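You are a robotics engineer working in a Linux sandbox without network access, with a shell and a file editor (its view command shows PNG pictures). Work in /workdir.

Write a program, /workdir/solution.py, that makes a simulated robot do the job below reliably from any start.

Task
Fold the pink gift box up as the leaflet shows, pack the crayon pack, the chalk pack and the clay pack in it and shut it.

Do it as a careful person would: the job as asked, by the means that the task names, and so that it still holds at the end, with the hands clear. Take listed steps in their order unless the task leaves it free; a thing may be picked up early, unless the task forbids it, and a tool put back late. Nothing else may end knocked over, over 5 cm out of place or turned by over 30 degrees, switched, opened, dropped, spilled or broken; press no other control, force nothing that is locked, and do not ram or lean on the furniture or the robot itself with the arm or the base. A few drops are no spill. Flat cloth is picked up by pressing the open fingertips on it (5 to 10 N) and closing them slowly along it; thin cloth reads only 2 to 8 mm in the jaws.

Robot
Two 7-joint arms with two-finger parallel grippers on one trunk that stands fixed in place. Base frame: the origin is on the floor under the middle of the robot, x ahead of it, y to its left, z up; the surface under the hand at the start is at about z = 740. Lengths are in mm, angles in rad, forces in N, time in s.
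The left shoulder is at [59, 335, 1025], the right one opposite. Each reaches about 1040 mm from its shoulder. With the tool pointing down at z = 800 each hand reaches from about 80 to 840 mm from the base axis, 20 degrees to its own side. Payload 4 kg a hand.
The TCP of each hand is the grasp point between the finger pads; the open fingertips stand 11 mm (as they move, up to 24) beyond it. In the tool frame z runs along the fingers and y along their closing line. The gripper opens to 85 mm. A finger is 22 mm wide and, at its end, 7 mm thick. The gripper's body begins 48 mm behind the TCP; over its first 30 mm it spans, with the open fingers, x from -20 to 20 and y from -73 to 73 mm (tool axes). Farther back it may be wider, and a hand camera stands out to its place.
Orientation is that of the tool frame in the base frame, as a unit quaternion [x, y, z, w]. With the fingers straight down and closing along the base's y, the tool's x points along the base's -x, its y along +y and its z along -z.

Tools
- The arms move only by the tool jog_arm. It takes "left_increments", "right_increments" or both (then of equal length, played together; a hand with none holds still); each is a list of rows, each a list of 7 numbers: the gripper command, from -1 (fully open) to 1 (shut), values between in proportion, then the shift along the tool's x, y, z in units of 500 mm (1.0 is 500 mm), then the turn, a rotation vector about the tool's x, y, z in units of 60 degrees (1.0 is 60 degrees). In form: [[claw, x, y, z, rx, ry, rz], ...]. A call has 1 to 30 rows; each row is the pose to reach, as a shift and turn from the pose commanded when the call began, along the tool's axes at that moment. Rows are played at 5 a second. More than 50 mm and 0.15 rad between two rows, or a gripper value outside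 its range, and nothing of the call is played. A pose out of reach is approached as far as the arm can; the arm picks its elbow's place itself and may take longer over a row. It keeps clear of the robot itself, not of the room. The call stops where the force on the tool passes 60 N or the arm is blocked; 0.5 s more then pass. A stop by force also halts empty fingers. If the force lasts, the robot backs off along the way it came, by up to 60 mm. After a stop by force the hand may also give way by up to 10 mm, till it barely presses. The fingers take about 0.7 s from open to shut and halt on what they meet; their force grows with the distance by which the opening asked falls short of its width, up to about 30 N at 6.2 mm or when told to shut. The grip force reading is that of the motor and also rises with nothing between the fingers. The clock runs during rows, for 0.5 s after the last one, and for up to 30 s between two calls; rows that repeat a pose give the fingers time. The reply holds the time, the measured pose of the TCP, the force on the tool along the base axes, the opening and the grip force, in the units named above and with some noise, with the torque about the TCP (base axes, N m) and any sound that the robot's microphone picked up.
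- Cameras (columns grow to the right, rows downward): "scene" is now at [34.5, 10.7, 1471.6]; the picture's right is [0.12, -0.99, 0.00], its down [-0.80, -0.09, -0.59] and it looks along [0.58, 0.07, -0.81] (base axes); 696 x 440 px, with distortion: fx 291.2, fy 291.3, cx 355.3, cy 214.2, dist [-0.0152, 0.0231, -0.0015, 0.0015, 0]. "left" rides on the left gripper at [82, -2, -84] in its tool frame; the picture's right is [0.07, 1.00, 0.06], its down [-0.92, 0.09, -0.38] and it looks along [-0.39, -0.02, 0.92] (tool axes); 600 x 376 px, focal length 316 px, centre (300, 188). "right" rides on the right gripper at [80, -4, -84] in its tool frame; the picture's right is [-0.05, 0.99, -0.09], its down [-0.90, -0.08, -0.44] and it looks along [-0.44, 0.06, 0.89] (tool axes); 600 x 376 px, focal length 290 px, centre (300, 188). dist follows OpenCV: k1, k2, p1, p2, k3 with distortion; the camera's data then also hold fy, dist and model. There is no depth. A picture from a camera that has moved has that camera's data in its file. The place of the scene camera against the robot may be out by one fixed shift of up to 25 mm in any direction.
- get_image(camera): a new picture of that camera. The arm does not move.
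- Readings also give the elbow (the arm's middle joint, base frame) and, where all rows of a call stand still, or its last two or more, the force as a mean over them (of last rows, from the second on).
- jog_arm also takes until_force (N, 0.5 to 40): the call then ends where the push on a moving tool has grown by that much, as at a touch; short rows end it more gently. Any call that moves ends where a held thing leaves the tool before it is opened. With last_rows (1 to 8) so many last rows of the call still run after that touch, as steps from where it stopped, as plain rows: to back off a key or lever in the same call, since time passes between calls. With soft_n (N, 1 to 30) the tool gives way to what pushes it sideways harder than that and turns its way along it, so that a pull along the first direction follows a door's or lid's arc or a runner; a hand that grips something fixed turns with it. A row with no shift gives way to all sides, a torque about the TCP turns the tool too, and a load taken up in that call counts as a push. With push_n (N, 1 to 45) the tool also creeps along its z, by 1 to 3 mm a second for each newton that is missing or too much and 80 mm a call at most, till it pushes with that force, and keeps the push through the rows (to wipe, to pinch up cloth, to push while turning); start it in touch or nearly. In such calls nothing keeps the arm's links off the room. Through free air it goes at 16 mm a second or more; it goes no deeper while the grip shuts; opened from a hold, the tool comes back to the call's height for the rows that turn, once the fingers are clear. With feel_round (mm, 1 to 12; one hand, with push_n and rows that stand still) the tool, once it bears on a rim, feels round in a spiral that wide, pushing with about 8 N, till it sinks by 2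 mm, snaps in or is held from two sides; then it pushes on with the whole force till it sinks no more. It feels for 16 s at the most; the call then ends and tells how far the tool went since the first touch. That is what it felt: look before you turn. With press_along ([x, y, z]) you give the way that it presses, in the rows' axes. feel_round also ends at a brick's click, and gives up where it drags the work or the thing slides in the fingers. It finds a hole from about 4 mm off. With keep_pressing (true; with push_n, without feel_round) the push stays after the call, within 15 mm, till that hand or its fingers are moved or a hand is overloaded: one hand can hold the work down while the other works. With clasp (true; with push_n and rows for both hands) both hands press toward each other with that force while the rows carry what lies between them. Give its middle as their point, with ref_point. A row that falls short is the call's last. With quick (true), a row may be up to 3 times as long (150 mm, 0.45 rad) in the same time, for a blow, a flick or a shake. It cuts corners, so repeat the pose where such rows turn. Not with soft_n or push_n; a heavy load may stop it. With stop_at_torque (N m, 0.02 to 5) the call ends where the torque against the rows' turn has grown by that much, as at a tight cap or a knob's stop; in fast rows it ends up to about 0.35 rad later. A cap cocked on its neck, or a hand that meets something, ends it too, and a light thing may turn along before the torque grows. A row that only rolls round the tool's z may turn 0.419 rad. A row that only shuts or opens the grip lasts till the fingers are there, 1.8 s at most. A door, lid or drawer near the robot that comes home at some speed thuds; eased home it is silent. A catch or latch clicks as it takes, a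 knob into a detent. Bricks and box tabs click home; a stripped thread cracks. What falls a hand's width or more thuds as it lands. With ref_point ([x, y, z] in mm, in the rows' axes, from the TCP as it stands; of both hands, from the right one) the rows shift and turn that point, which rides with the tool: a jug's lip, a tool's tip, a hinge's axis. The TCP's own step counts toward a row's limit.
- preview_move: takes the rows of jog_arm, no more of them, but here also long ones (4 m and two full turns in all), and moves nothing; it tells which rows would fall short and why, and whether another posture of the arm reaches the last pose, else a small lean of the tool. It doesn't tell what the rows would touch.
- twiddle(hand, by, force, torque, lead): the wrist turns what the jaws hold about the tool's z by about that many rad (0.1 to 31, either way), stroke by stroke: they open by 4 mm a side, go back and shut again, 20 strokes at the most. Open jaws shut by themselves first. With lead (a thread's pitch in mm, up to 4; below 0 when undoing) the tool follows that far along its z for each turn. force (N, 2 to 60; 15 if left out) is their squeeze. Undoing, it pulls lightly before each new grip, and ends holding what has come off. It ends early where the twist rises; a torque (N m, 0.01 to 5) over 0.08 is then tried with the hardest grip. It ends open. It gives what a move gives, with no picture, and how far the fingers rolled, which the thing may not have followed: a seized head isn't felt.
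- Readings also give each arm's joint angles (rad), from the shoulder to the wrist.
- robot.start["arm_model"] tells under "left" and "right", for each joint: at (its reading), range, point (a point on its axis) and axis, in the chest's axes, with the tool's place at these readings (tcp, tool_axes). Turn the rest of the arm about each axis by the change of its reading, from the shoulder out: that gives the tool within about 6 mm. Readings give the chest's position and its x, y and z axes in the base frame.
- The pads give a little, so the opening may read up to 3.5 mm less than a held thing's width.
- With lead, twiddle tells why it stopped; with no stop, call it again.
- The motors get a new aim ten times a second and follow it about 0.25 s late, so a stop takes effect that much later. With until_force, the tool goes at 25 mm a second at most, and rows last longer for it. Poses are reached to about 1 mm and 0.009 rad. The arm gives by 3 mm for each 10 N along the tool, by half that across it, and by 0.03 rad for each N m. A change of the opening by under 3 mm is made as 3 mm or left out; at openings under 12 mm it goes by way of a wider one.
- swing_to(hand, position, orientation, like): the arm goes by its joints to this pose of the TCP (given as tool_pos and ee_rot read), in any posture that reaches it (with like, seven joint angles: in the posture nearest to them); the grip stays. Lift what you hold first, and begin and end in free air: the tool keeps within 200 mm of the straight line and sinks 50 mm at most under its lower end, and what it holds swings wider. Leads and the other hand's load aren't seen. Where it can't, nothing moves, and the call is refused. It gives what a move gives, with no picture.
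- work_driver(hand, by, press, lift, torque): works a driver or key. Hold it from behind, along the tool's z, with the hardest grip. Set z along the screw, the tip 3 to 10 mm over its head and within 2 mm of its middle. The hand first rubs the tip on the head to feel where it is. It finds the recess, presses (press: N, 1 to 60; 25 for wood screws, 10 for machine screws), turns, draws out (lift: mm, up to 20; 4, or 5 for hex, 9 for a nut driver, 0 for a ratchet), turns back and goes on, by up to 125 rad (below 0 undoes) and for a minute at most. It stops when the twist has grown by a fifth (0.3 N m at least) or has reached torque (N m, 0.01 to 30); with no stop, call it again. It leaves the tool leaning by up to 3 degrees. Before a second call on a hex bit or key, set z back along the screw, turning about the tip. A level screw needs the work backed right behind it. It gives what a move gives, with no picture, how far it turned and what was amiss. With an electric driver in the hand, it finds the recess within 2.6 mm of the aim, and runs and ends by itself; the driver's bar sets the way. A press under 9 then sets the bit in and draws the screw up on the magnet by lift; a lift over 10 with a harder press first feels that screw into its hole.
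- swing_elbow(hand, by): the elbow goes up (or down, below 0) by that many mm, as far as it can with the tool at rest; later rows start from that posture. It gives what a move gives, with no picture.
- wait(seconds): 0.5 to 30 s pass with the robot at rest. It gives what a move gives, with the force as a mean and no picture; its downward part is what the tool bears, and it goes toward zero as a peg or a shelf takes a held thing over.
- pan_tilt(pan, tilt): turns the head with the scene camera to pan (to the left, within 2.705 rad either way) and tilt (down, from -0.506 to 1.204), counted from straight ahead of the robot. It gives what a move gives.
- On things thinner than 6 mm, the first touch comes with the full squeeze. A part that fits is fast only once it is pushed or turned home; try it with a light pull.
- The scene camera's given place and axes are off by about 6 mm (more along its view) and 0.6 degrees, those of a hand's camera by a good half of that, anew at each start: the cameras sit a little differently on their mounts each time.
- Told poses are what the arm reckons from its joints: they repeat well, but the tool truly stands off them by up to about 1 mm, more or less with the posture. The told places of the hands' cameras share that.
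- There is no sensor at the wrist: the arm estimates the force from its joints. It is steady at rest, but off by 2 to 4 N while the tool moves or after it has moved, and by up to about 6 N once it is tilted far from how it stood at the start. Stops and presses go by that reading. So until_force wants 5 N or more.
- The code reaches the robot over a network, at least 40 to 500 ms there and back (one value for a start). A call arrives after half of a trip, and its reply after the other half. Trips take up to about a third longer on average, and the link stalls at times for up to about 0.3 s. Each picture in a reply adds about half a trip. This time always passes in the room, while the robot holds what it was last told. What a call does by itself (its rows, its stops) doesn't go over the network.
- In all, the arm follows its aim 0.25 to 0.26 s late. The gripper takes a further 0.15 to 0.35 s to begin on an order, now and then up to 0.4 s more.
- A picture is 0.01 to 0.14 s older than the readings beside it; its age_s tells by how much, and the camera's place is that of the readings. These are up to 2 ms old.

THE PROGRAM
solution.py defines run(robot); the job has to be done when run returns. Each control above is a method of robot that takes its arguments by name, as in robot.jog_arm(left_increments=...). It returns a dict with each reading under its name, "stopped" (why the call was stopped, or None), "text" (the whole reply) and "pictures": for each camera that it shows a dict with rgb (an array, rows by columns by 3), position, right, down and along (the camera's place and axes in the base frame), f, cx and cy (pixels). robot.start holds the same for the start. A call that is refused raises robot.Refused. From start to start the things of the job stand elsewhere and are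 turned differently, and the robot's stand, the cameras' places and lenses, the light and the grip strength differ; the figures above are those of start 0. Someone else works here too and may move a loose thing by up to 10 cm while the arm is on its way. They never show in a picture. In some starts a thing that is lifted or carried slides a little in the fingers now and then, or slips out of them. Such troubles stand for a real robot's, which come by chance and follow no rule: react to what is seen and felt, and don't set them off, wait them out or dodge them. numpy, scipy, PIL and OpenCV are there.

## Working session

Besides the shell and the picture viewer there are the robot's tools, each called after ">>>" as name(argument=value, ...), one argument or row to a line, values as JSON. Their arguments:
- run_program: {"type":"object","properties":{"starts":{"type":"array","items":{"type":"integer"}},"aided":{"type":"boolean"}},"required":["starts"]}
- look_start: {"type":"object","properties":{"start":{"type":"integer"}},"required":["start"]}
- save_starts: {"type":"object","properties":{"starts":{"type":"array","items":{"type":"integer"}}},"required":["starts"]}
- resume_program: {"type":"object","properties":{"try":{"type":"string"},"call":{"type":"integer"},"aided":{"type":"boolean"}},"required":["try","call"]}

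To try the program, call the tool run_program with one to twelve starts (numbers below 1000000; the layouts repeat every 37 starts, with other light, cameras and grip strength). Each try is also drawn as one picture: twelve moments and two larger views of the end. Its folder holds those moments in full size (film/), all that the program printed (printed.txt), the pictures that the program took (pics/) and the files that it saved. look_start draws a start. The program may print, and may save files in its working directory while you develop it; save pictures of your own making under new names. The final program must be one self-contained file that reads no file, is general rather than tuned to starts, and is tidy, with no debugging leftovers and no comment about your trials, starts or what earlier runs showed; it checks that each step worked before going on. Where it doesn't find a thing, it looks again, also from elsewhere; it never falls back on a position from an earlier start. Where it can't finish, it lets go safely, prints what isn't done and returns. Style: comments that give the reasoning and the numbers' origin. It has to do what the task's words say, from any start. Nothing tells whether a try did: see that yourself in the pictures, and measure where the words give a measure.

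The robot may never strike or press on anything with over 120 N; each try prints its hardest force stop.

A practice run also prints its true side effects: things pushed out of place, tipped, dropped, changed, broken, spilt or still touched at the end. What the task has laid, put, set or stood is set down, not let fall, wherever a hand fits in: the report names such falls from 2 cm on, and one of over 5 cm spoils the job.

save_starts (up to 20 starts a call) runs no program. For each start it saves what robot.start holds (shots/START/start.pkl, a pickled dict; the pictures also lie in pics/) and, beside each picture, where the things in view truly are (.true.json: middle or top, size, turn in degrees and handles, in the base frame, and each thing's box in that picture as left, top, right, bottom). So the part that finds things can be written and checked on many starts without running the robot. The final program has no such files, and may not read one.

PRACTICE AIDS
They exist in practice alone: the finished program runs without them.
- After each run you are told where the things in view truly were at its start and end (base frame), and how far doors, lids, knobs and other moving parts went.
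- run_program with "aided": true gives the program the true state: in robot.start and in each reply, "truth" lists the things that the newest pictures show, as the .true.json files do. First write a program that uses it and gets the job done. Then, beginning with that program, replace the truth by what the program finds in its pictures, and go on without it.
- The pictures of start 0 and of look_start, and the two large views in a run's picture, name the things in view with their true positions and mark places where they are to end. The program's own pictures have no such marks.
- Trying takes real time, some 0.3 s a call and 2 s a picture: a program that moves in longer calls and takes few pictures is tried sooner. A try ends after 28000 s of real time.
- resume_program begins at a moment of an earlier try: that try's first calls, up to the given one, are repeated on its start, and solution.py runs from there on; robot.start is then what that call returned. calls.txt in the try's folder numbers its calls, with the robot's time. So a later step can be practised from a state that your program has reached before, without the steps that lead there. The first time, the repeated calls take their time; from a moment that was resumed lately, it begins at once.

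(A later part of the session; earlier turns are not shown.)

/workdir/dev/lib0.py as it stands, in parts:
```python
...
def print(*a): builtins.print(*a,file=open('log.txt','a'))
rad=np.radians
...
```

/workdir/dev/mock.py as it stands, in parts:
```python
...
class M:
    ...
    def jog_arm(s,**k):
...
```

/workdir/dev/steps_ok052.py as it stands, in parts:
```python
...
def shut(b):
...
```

```bash
cd /workdir
mkdir -p src && cat > src/a_base.py <<'E'
"""Fold the pink gift box up, pack the crayon, chalk and clay packs and shut it.

The box is a one-piece mailer of 3 mm card. The leaflet's order is: front and back
wall up, ears in, side walls up and rolled over the ears till their tabs sit in the
slots, wings and tuck flap in, lid down. One hand always holds the box while the
other one folds, and pictures or touch confirm each step before the next begins.

Box frame: the origin lies on the table under the middle of the box's floor, u points
to the lid, v to the left and w up. Lengths are in mm and angles in degrees. A side
is +1 (left) or -1 (right) and names a hand as well as a side of the box.

A crease keeps about half of the angle it was bent to, and 0.6 of it after 10 s. So
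whatever has to stand at 90 degrees by itself is bent to 145..160 and held there.
"""
from collections import namedtuple
import re

import cv2
import numpy as np
from scipy import ndimage
from scipy.spatial.transform import Rotation

LEFT, RIGHT = 1, -1
SIDES = (LEFT, RIGHT)
NAME = {LEFT: "left", RIGHT: "right"}
UP = np.array([0.0, 0.0, 1.0])

# The blank's measures, taken from pictures of it. Creases lie in the card's middle.
CARD = 3.0
MID = CARD / 2
FLOOR_U, FLOOR_V = 56.6, 93.3   # half the floor, crease to crease
WALL = 58.0                     # floor crease to a wall's top
EAR_V = 90.0                    # crease between a wall and its ear
FLAP = 119.0                    # floor crease to the end of a side flap
LID, LID_V = 107.9, 81.5        # the lid's length and half its width
RIM = 61.0                      # height of a rolled side wall
SETTLE = 10.0                   # s; a held crease takes no more set after this

# The fingers: half their width, and the thickness of the tip and of the part that
# begins 6 mm behind it.
FINGER, TIP, BACKING = 11.0, 6.5, 13.0

Pose = namedtuple("Pose", "tcp axes opening")


class Trouble(Exception):
    """A step did not work out."""


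def sin(angle):
    return np.sin(np.radians(angle))


def cos(angle):
    return np.cos(np.radians(angle))


def wrap(angle, period=360):
    return (angle + period / 2) % period - period / 2


def turn(axis, angle):
    """Matrix of a turn about a unit axis (Rodrigues' formula)."""
    x, y, z = axis
    k = np.array([[0, -z, y], [z, 0, -x], [-y, x, 0]], float)
    return np.eye(3) + sin(angle) * k + (1 - cos(angle)) * k @ k


def sweep(start, end, step=6):
    """Values after start up to end, at most step apart."""
    return np.linspace(start, end, int(abs(end - start) / step) + 2)[1:]


def leaning(back, left):
    """The box's axes, leant to the left and then to the lid."""
    return turn((0, 1, 0), back) @ turn((1, 0, 0), -left)


def tip_length(opening):
    """TCP to fingertips: they ride on 57.5 mm links, 11 mm when open and 24 when shut."""
    return np.sqrt(57.5 ** 2 - (opening / 2 - 5.5) ** 2) - 33


def hand_at(point, back=0, left=0, spin=180, opening=0, spot=(0, 0, 0)):
    """The pose that brings a spot of the fingers to a point.

    The hand points down, but for its wrist leaning back and to the left. spin is the
    bearing of its camera from u: the jaws close along v at 0 and 180, along u at 90
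    and -90. spot counts from between the fingertips, along the leant box axes.
    """
    lean = leaning(back, left)
    tcp = np.asarray(point, float) + lean @ (UP * tip_length(opening) - spot)
    return Pose(tcp, lean @ turn(UP, spin) @ np.diag([1.0, -1.0, -1.0]), opening)


def shifted(pose, by):
    return pose._replace(tcp=pose.tcp + by)


def drawn_back(pose, by):
    return shifted(pose, -by * pose.axes[:, 2])


def jaws(pose, opening, rows=4):
    """Rows that stand still while the fingers travel (0.7 s from open to shut)."""
    return [pose._replace(opening=opening)] * rows
E
cat > src/b_arms.py <<'E'


# ---------------------------------------------------------------- arms

class ArmModel:
    """One arm's kinematics, to try a path out before it is driven."""

    def __init__(self, start, side):
        model = start["arm_model"][NAME[side]]
        chest, chest_axes = np.array(start["chest position"]), np.array(start["chest axes"])
        self.zero = np.array(model["at"])
        self.low, self.high = np.array(model["range"]).T
        self.points = chest + np.array(model["point"]) @ chest_axes
        self.axes = np.array(model["axis"]) @ chest_axes
        self.axes /= np.linalg.norm(self.axes, axis=1, keepdims=True)
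        self.tcp = chest + np.array(model["tcp"]) @ chest_axes
        self.tool = Rotation.from_matrix((np.array(model["tool_axes"]) @ chest_axes).T).as_matrix()

    def forward(self, joints):
        """TCP, tool axes, and each joint's place and axis."""
        rotation, shift, points, axes = np.eye(3), np.zeros(3), [], []
        for point, axis, angle in zip(self.points, self.axes, np.degrees(joints - self.zero)):
            points.append(rotation @ point + shift)
            axes.append(rotation @ axis)
            rotation = rotation @ turn(axis, angle)
            shift = points[-1] - rotation @ point
        return rotation @ self.tcp + shift, rotation @ self.tool, np.array(points), np.array(axes)

    def follow(self, joints, pose):
        """Go to a nearby pose by the least joint motion, as the robot does.

        Gives the joints, their places and the miss (mm; 0.01 rad counts as 1 mm).
        """
        for _ in range(8):
            tcp, tool, points, axes = self.forward(joints)
            error = np.r_[(pose.tcp - tcp) / 1000, cv2.Rodrigues(pose.axes @ tool.T)[0].ravel()]
            miss = max(1000 * abs(error[:3]).max(), 100 * abs(error[3:]).max())
            if miss < 0.5:
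                break
            jacobian = np.vstack([np.cross(axes, tcp - points).T / 1000, axes.T])
            for _ in range(4):
                change = jacobian.T @ np.linalg.solve(jacobian @ jacobian.T + 1e-4 * np.eye(6), error)
                stuck = np.where(change > 0, joints >= self.high, joints <= self.low) & (change != 0)
                if not stuck.any():
                    break
                jacobian[:, stuck] = 0
            joints = np.clip(joints + change / max(1, abs(change).max() / 0.2), self.low, self.high)
        return joints, points, miss

    def strain(self, joints, rows, limit):
        """How near a path comes to what the arm cannot do: 0 is easy, 10 or more fails.

        The search ends early once limit is passed.
        """
        # Room wanted before each joint's ends (rad). A nearly straight elbow has little
        # reach left, and the arm tends to come out of it with the elbow hanging down.
        room_low = np.array([0.2, 0.2, 0.2, 0.6, 0.2, 0.2, 0.2])
        worst = 0.0
        for pose in rows:
            joints, points, miss = self.follow(joints, pose)
            near = np.maximum(1 - (joints - self.low) / room_low, 1 - (self.high - joints) / 0.2)
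            # The robot does not know the room, so keep the elbow high and near the trunk.
            elbow = points[3] - points[1]
            stray = max(0, abs(elbow[1]) - 220, 120 - elbow[2]) / 50
            worst = max(worst, near.clip(0).sum() + stray + (10 + miss if miss > 2 else 0))
            if worst > limit:
                break
        return worst


def rows_between(a, b, count):
    spin = cv2.Rodrigues(a.axes.T @ b.axes)[0]
    return [Pose(a.tcp + (b.tcp - a.tcp) * t, a.axes @ cv2.Rodrigues(spin * t)[0], b.opening)
            for t in np.arange(1, count + 1) / count]


def angle_between(a, b):
    """The turn from one pose to another, in rad."""
    return np.linalg.norm(cv2.Rodrigues(a.axes.T @ b.axes)[0])


def cut_into_rows(paths, step=40):
    """Cut paths of equal length into rows under jog_arm's 50 mm and 0.15 rad."""
    rows = [[] for _ in paths]
    for i in range(1, len(paths[0])):
        count = 1 + int(max(max(np.linalg.norm(p[i].tcp - p[i - 1].tcp) / step,
                                angle_between(p[i - 1], p[i]) / 0.13) for p in paths))
        for out, path in zip(rows, paths):
            out += rows_between(path[i - 1], path[i], count)
    return rows


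class Hands:
    """Drives the hands through poses in the base frame and keeps the last readings."""

    def __init__(self, robot):
        self.robot = robot
        self.reading = robot.start
        self.model = {side: ArmModel(robot.start, side) for side in SIDES}
        self.aim = {side: self.pose(side) for side in SIDES}

    def read(self, side, what):
        return np.array(self.reading[f"{NAME[side]}_{what}"], float)

    def pose(self, side):
        return Pose(self.read(side, "tool_pos"), Rotation.from_quat(self.read(side, "ee_rot")).as_matrix(),
                    self.opening(side))

    def opening(self, side):
        return float(np.clip(self.read(side, "opening"), 0, 85))

    def joints(self, side):
        return self.read(side, "joint angles")

    def lift_force(self, side):
        return self.read(side, "contact_force")[2]

    def wait(self, seconds):
        self.reading = self.robot.wait(seconds=seconds)

    def settle_for_measured(self, side):
        self.aim[side] = self.pose(side)._replace(opening=self.aim[side].opening)

    def increment(self, side, pose):
        tcp, axes, _ = self.aim[side]
        return [float(1 - 2 * pose.opening / 85), *(axes.T @ (pose.tcp - tcp) / 500).tolist(),
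                *(Rotation.from_matrix(axes.T @ pose.axes).as_rotvec() / np.radians(60)).tolist()]

    def move(self, paths, step=40, **touch):
        """Drive {side: poses}; step is the longest row. False if a touch ended it."""
        rows = dict(zip(paths, cut_into_rows([[self.aim[s], *paths[s]] for s in paths], step)))
        total, done = len(next(iter(rows.values()))), 0
        while done < total:
            before = dict(self.aim)
            batch = {s: rows[s][done:done + 30] for s in rows}
            self.reading = self.robot.jog_arm(
                **{f"{NAME[s]}_increments": [self.increment(s, p) for p in batch[s]] for s in batch}, **touch)
            stopped = self.reading["stopped"]
            if not stopped:
                done += 30
                for side in batch:
                    self.aim[side] = batch[side][-1]
                    self.check_arrival(side)
                continue
            for side in SIDES:
                self.settle_for_measured(side)
            if "left the tool" not in stopped:
                if touch:
                    return False
                raise Trouble(stopped)
            # Card that slides off a finger ends a call like this too. Go on from that
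            # row, and give the holding hand its press back, which any stop takes away.
            row = re.search(r"row (\d+)", stopped)
            done += int(row.group(1)) - 1 if row else 0
            rest = [[self.aim[s], *rows.get(s, [before[s]] * total)[done:]] for s in SIDES]
            rows = dict(zip(SIDES, cut_into_rows(rest, 45)))
            total, done = len(rows[LEFT]), 0
        return True

    def check_arrival(self, side):
        """A hand that fell short counts on from where it is. Under load it gives way by
        up to 0.9 mm and 0.004 rad for each newton, which is no falling short."""
        load = np.linalg.norm(self.read(side, "contact_force"))
        pose, aim = self.pose(side), self.aim[side]
        if np.linalg.norm(pose.tcp - aim.tcp) > 5 + 0.9 * load or angle_between(pose, aim) > 0.04 + 0.004 * load:
            self.settle_for_measured(side)
E
python3 - <<'E'
import json,numpy as np
for i in range(37):
    T={}
    for c in ('scene','left','right'):
        T.update({t['name']:t for t in json.load(open(f'/workdir/shots/{i}/pics/000_{c}.true.json'))['things']})
    P=np.array([T[k+' pack']['centre'][:2] for k in('crayon','chalk','clay')]); c=P.mean(0); d=np.linalg.svd(P-c)[2][0]
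    o=[f"{k.split()[-1]}({t['centre'][0]:.0f},{t['centre'][1]:.0f},h{t['size'][2]:.0f})" for k,t in T.items() if not k.startswith('pink') and 'pack' not in k and 'board' not in k]
    B=T.get('gift board')
    print(i,*(( [round(x) for x in B['size']],(np.array(B['centre'][:2])-c).round(),round((B['yaw']-np.degrees(np.arctan2(d[1],d[0]))+90)%180-90)) if B else ()),*o)
E
```

```text
0
1 [158, 280, 6] [0. 3.] 83 leaflet(828,-298,h265)
2 [144, 262, 6] [-7.  5.] -86
3 [142, 281, 6] [ 4. -2.] 81 leaflet(836,-161,h265)
4 [159, 277, 6] [11. -8.] 90
5 [160, 240, 6] [-9. -7.] -80
6 [155, 265, 6] [-3.  3.] 87
7 [161, 259, 6] [ 5. -5.] -83 bottle(454,-398,h126) bottle(741,-320,h126)
8 [146, 261, 6] [ 3. -4.] 88 leaflet(795,-131,h265)
9 [141, 275, 6] [7. 0.] 90
10 [142, 281, 6] [ 14. -13.] 90
11 [139, 272, 6] [4. 5.] 84
12
13 [143, 278, 6] [10. -6.] -85 cup(519,-380,h100)
14 [156, 253, 6] [ 9. -2.] -89
15 [142, 273, 6] [-14. -12.] 87
16 [141, 243, 6] [-4. -4.] -86 bottle(349,-432,h126)
17 [143, 245, 6] [12. -5.] -78 leaflet(763,-86,h265)
18
19 bottle(753,-127,h126)
20 [160, 279, 6] [ 3. -1.] 83
21 [148, 251, 6] [5. 6.] 81
22 [140, 260, 6] [12. -4.] 89
23 [150, 244, 6] [-0.  1.] 89 leaflet(770,-199,h265)
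24 [159, 256, 6] [-18.  -3.] 87
25 bottle(527,-223,h126)
26 [159, 255, 6] [ 4. -3.] 83 cup(645,-200,h100)
27 [142, 249, 6] [-7.  1.] 87 bottle(635,-310,h126)
28 [153, 249, 6] [1. 7.] 79 bottle(366,-420,h126)
29 [140, 256, 6] [ 0. -6.] 87 leaflet(763,-169,h265)
30 [144, 258, 6] [ 9. -5.] -89 bottle(447,-338,h126)
31
32
33 [159, 241, 6] [-2.  9.] 83
34 [152, 247, 6] [10. -8.] -80 cup(479,-350,h100) bottle(627,-396,h126)
35 [150, 274, 6] [ 0. 15.] -90 bottle(612,-387,h126)
36 [161, 275, 6] [-2. -1.] -89 bottle(482,-330,h126)
```

```bash
cd /workdir && ls -la . src dev | head -120
```

```text
.:
total 76
drwxr-xr-x  9 agent agent  4096 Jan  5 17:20 .
drwxr-xr-x 22 root  root   4096 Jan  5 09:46 ..
drwxr-xr-x  2 agent agent  4096 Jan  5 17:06 dev
-rwxr-xr-x  1 agent agent    53 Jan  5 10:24 last.sh
-rw-r--r--  1 agent agent   121 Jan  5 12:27 mk.sh
drwxr-xr-x  2 agent agent  4096 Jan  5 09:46 pics
drwxr-xr-x 57 agent agent  4096 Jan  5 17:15 runs
drwxr-xr-x 39 agent agent  4096 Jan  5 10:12 shots
-rw-r--r--  1 agent agent 18783 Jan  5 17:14 solution.py
drwxr-xr-x  2 agent agent  4096 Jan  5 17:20 src
drwxr-xr-x  3 agent agent  4096 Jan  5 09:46 start0
drwxr-xr-x  2 agent agent  4096 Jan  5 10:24 v

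dev:
total 144
drwxr-xr-x 2 agent agent 4096 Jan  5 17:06 .
drwxr-xr-x 9 agent agent 4096 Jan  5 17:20 ..
-rw-r--r-- 1 agent agent 1038 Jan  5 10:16 e1.py
-rw-r--r-- 1 agent agent 1578 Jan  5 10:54 e2.py
-rw-r--r-- 1 agent agent  981 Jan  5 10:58 e3.py
-rw-r--r-- 1 agent agent  949 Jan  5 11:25 e4.py
-rw-r--r-- 1 agent agent  553 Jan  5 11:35 e5.py
-rw-r--r-- 1 agent agent  642 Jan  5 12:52 e6.py
-rw-r--r-- 1 agent agent 1645 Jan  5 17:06 feas.py
-rw-r--r-- 1 agent agent 1181 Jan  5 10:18 geo.py
-rw-r--r-- 1 agent agent 1676 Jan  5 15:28 kin.py
-rw-r--r-- 1 agent agent 7042 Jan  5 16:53 lib0.py
-rw-r--r-- 1 agent agent 1528 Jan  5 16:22 lib1.py
-rw-r--r-- 1 agent agent 1528 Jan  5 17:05 lib1_ok052.py
-rw-r--r-- 1 agent agent  608 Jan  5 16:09 main.py
-rw-r--r-- 1 agent agent  866 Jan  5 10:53 maps.py
-rw-r--r-- 1 agent agent 2523 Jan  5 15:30 mock.py
-rw-r--r-- 1 agent agent 1189 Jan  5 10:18 ortho.py
-rw-r--r-- 1 agent agent  107 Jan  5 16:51 r1.py
-rw-r--r-- 1 agent agent  977 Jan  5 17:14 r2.py
-rw-r--r-- 1 agent agent 1499 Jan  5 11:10 s1.py
-rw-r--r-- 1 agent agent 2267 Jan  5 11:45 s2.py
-rw-r--r-- 1 agent agent 1376 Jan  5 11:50 s3.py
-rw-r--r-- 1 agent agent  875 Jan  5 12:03 s4.py
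-rw-r--r-- 1 agent agent 1082 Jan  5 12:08 s5.py
-rw-r--r-- 1 agent agent  959 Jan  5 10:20 sheet.py
-rw-r--r-- 1 agent agent 9236 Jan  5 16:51 steps.py
-rw-r--r-- 1 agent agent 9236 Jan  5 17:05 steps_ok052.py
-rw-r--r-- 1 agent agent 1461 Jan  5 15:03 t1.py
-rw-r--r-- 1 agent agent  566 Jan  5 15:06 t2.py
-rw-r--r-- 1 agent agent  480 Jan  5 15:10 t3.py

src:
total 20
drwxr-xr-x 2 agent agent 4096 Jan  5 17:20 .
drwxr-xr-x 9 agent agent 4096 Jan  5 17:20 ..
-rw-r--r-- 1 agent agent 3772 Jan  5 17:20 a_base.py
-rw-r--r-- 1 agent agent 7664 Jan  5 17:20 b_arms.py
```

```bash
cd /workdir && cat src/a_base.py src/b_arms.py
```

```text
"""Fold the pink gift box up, pack the crayon, chalk and clay packs and shut it.

The box is a one-piece mailer of 3 mm card. The leaflet's order is: front and back
wall up, ears in, side walls up and rolled over the ears till their tabs sit in the
slots, wings and tuck flap in, lid down. One hand always holds the box while the
other one folds, and pictures or touch confirm each step before the next begins.

Box frame: the origin lies on the table under the middle of the box's floor, u points
to the lid, v to the left and w up. Lengths are in mm and angles in degrees. A side
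is +1 (left) or -1 (right) and names a hand as well as a side of the box.

A crease keeps about half of the angle it was bent to, and 0.6 of it after 10 s. So
whatever has to stand at 90 degrees by itself is bent to 145..160 and held there.
"""
from collections import namedtuple
import re

import cv2
import numpy as np
from scipy import ndimage
from scipy.spatial.transform import Rotation

LEFT, RIGHT = 1, -1
SIDES = (LEFT, RIGHT)
NAME = {LEFT: "left", RIGHT: "right"}
UP = np.array([0.0, 0.0, 1.0])

# The blank's measures, taken from pictures of it. Creases lie in the card's middle.
CARD = 3.0
MID = CARD / 2
FLOOR_U, FLOOR_V = 56.6, 93.3   # half the floor, crease to crease
WALL = 58.0                     # floor crease to a wall's top
EAR_V = 90.0                    # crease between a wall and its ear
FLAP = 119.0                    # floor crease to the end of a side flap
LID, LID_V = 107.9, 81.5        # the lid's length and half its width
RIM = 61.0                      # height of a rolled side wall
SETTLE = 10.0                   # s; a held crease takes no more set after this

# The fingers: half their width, and the thickness of the tip and of the part that
# begins 6 mm behind it.
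FINGER, TIP, BACKING = 11.0, 6.5, 13.0

Pose = namedtuple("Pose", "tcp axes opening")


class Trouble(Exception):
    """A step did not work out."""


def sin(angle):
    return np.sin(np.radians(angle))


def cos(angle):
    return np.cos(np.radians(angle))


def wrap(angle, period=360):
    return (angle + period / 2) % period - period / 2


def turn(axis, angle):
    """Matrix of a turn about a unit axis (Rodrigues' formula)."""
    x, y, z = axis
    k = np.array([[0, -z, y], [z, 0, -x], [-y, x, 0]], float)
    return np.eye(3) + sin(angle) * k + (1 - cos(angle)) * k @ k


def sweep(start, end, step=6):
    """Values after start up to end, at most step apart."""
    return np.linspace(start, end, int(abs(end - start) / step) + 2)[1:]


def leaning(back, left):
    """The box's axes, leant to the left and then to the lid."""
    return turn((0, 1, 0), back) @ turn((1, 0, 0), -left)


def tip_length(opening):
    """TCP to fingertips: they ride on 57.5 mm links, 11 mm when open and 24 when shut."""
    return np.sqrt(57.5 ** 2 - (opening / 2 - 5.5) ** 2) - 33


def hand_at(point, back=0, left=0, spin=180, opening=0, spot=(0, 0, 0)):
    """The pose that brings a spot of the fingers to a point.

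    The hand points down, but for its wrist leaning back and to the left. spin is the
    bearing of its camera from u: the jaws close along v at 0 and 180, along u at 90
    and -90. spot counts from between the fingertips, along the leant box axes.
    """
    lean = leaning(back, left)
    tcp = np.asarray(point, float) + lean @ (UP * tip_length(opening) - spot)
    return Pose(tcp, lean @ turn(UP, spin) @ np.diag([1.0, -1.0, -1.0]), opening)


def shifted(pose, by):
    return pose._replace(tcp=pose.tcp + by)


def drawn_back(pose, by):
    return shifted(pose, -by * pose.axes[:, 2])


def jaws(pose, opening, rows=4):
    """Rows that stand still while the fingers travel (0.7 s from open to shut)."""
    return [pose._replace(opening=opening)] * rows


# ---------------------------------------------------------------- arms

class ArmModel:
    """One arm's kinematics, to try a path out before it is driven."""

    def __init__(self, start, side):
        model = start["arm_model"][NAME[side]]
        chest, chest_axes = np.array(start["chest position"]), np.array(start["chest axes"])
        self.zero = np.array(model["at"])
        self.low, self.high = np.array(model["range"]).T
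        self.points = chest + np.array(model["point"]) @ chest_axes
        self.axes = np.array(model["axis"]) @ chest_axes
        self.axes /= np.linalg.norm(self.axes, axis=1, keepdims=True)
        self.tcp = chest + np.array(model["tcp"]) @ chest_axes
        self.tool = Rotation.from_matrix((np.array(model["tool_axes"]) @ chest_axes).T).as_matrix()

    def forward(self, joints):
        """TCP, tool axes, and each joint's place and axis."""
        rotation, shift, points, axes = np.eye(3), np.zeros(3), [], []
        for point, axis, angle in zip(self.points, self.axes, np.degrees(joints - self.zero)):
            points.append(rotation @ point + shift)
            axes.append(rotation @ axis)
            rotation = rotation @ turn(axis, angle)
            shift = points[-1] - rotation @ point
        return rotation @ self.tcp + shift, rotation @ self.tool, np.array(points), np.array(axes)

    def follow(self, joints, pose):
        """Go to a nearby pose by the least joint motion, as the robot does.

        Gives the joints, their places and the miss (mm; 0.01 rad counts as 1 mm).
        """
        for _ in range(8):
            tcp, tool, points, axes = self.forward(joints)
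            error = np.r_[(pose.tcp - tcp) / 1000, cv2.Rodrigues(pose.axes @ tool.T)[0].ravel()]
            miss = max(1000 * abs(error[:3]).max(), 100 * abs(error[3:]).max())
            if miss < 0.5:
                break
            jacobian = np.vstack([np.cross(axes, tcp - points).T / 1000, axes.T])
            for _ in range(4):
                change = jacobian.T @ np.linalg.solve(jacobian @ jacobian.T + 1e-4 * np.eye(6), error)
                stuck = np.where(change > 0, joints >= self.high, joints <= self.low) & (change != 0)
                if not stuck.any():
                    break
                jacobian[:, stuck] = 0
            joints = np.clip(joints + change / max(1, abs(change).max() / 0.2), self.low, self.high)
        return joints, points, miss

    def strain(self, joints, rows, limit):
        """How near a path comes to what the arm cannot do: 0 is easy, 10 or more fails.

        The search ends early once limit is passed.
        """
        # Room wanted before each joint's ends (rad). A nearly straight elbow has little
        # reach left, and the arm tends to come out of it with the elbow hanging down.
        room_low = np.array([0.2, 0.2, 0.2, 0.6, 0.2, 0.2, 0.2])
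        worst = 0.0
        for pose in rows:
            joints, points, miss = self.follow(joints, pose)
            near = np.maximum(1 - (joints - self.low) / room_low, 1 - (self.high - joints) / 0.2)
            # The robot does not know the room, so keep the elbow high and near the trunk.
            elbow = points[3] - points[1]
            stray = max(0, abs(elbow[1]) - 220, 120 - elbow[2]) / 50
            worst = max(worst, near.clip(0).sum() + stray + (10 + miss if miss > 2 else 0))
            if worst > limit:
                break
        return worst


def rows_between(a, b, count):
    spin = cv2.Rodrigues(a.axes.T @ b.axes)[0]
    return [Pose(a.tcp + (b.tcp - a.tcp) * t, a.axes @ cv2.Rodrigues(spin * t)[0], b.opening)
            for t in np.arange(1, count + 1) / count]


def angle_between(a, b):
    """The turn from one pose to another, in rad."""
    return np.linalg.norm(cv2.Rodrigues(a.axes.T @ b.axes)[0])


def cut_into_rows(paths, step=40):
    """Cut paths of equal length into rows under jog_arm's 50 mm and 0.15 rad."""
    rows = [[] for _ in paths]
    for i in range(1, len(paths[0])):
        count = 1 + int(max(max(np.linalg.norm(p[i].tcp - p[i - 1].tcp) / step,
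                                angle_between(p[i - 1], p[i]) / 0.13) for p in paths))
        for out, path in zip(rows, paths):
            out += rows_between(path[i - 1], path[i], count)
    return rows


class Hands:
    """Drives the hands through poses in the base frame and keeps the last readings."""

    def __init__(self, robot):
        self.robot = robot
        self.reading = robot.start
        self.model = {side: ArmModel(robot.start, side) for side in SIDES}
        self.aim = {side: self.pose(side) for side in SIDES}

    def read(self, side, what):
        return np.array(self.reading[f"{NAME[side]}_{what}"], float)

    def pose(self, side):
        return Pose(self.read(side, "tool_pos"), Rotation.from_quat(self.read(side, "ee_rot")).as_matrix(),
                    self.opening(side))

    def opening(self, side):
        return float(np.clip(self.read(side, "opening"), 0, 85))

    def joints(self, side):
        return self.read(side, "joint angles")

    def lift_force(self, side):
        return self.read(side, "contact_force")[2]

    def wait(self, seconds):
        self.reading = self.robot.wait(seconds=seconds)

    def settle_for_measured(self, side):
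        self.aim[side] = self.pose(side)._replace(opening=self.aim[side].opening)

    def increment(self, side, pose):
        tcp, axes, _ = self.aim[side]
        return [float(1 - 2 * pose.opening / 85), *(axes.T @ (pose.tcp - tcp) / 500).tolist(),
                *(Rotation.from_matrix(axes.T @ pose.axes).as_rotvec() / np.radians(60)).tolist()]

    def move(self, paths, step=40, **touch):
        """Drive {side: poses}; step is the longest row. False if a touch ended it."""
        rows = dict(zip(paths, cut_into_rows([[self.aim[s], *paths[s]] for s in paths], step)))
        total, done = len(next(iter(rows.values()))), 0
        while done < total:
            before = dict(self.aim)
            batch = {s: rows[s][done:done + 30] for s in rows}
            self.reading = self.robot.jog_arm(
                **{f"{NAME[s]}_increments": [self.increment(s, p) for p in batch[s]] for s in batch}, **touch)
            stopped = self.reading["stopped"]
            if not stopped:
                done += 30
                for side in batch:
                    self.aim[side] = batch[side][-1]
                    self.check_arrival(side)
                continue
            for side in SIDES:
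                self.settle_for_measured(side)
            if "left the tool" not in stopped:
                if touch:
                    return False
                raise Trouble(stopped)
            # Card that slides off a finger ends a call like this too. Go on from that
            # row, and give the holding hand its press back, which any stop takes away.
            row = re.search(r"row (\d+)", stopped)
            done += int(row.group(1)) - 1 if row else 0
            rest = [[self.aim[s], *rows.get(s, [before[s]] * total)[done:]] for s in SIDES]
            rows = dict(zip(SIDES, cut_into_rows(rest, 45)))
            total, done = len(rows[LEFT]), 0
        return True

    def check_arrival(self, side):
        """A hand that fell short counts on from where it is. Under load it gives way by
        up to 0.9 mm and 0.004 rad for each newton, which is no falling short."""
        load = np.linalg.norm(self.read(side, "contact_force"))
        pose, aim = self.pose(side), self.aim[side]
        if np.linalg.norm(pose.tcp - aim.tcp) > 5 + 0.9 * load or angle_between(pose, aim) > 0.04 + 0.004 * load:
            self.settle_for_measured(side)
```

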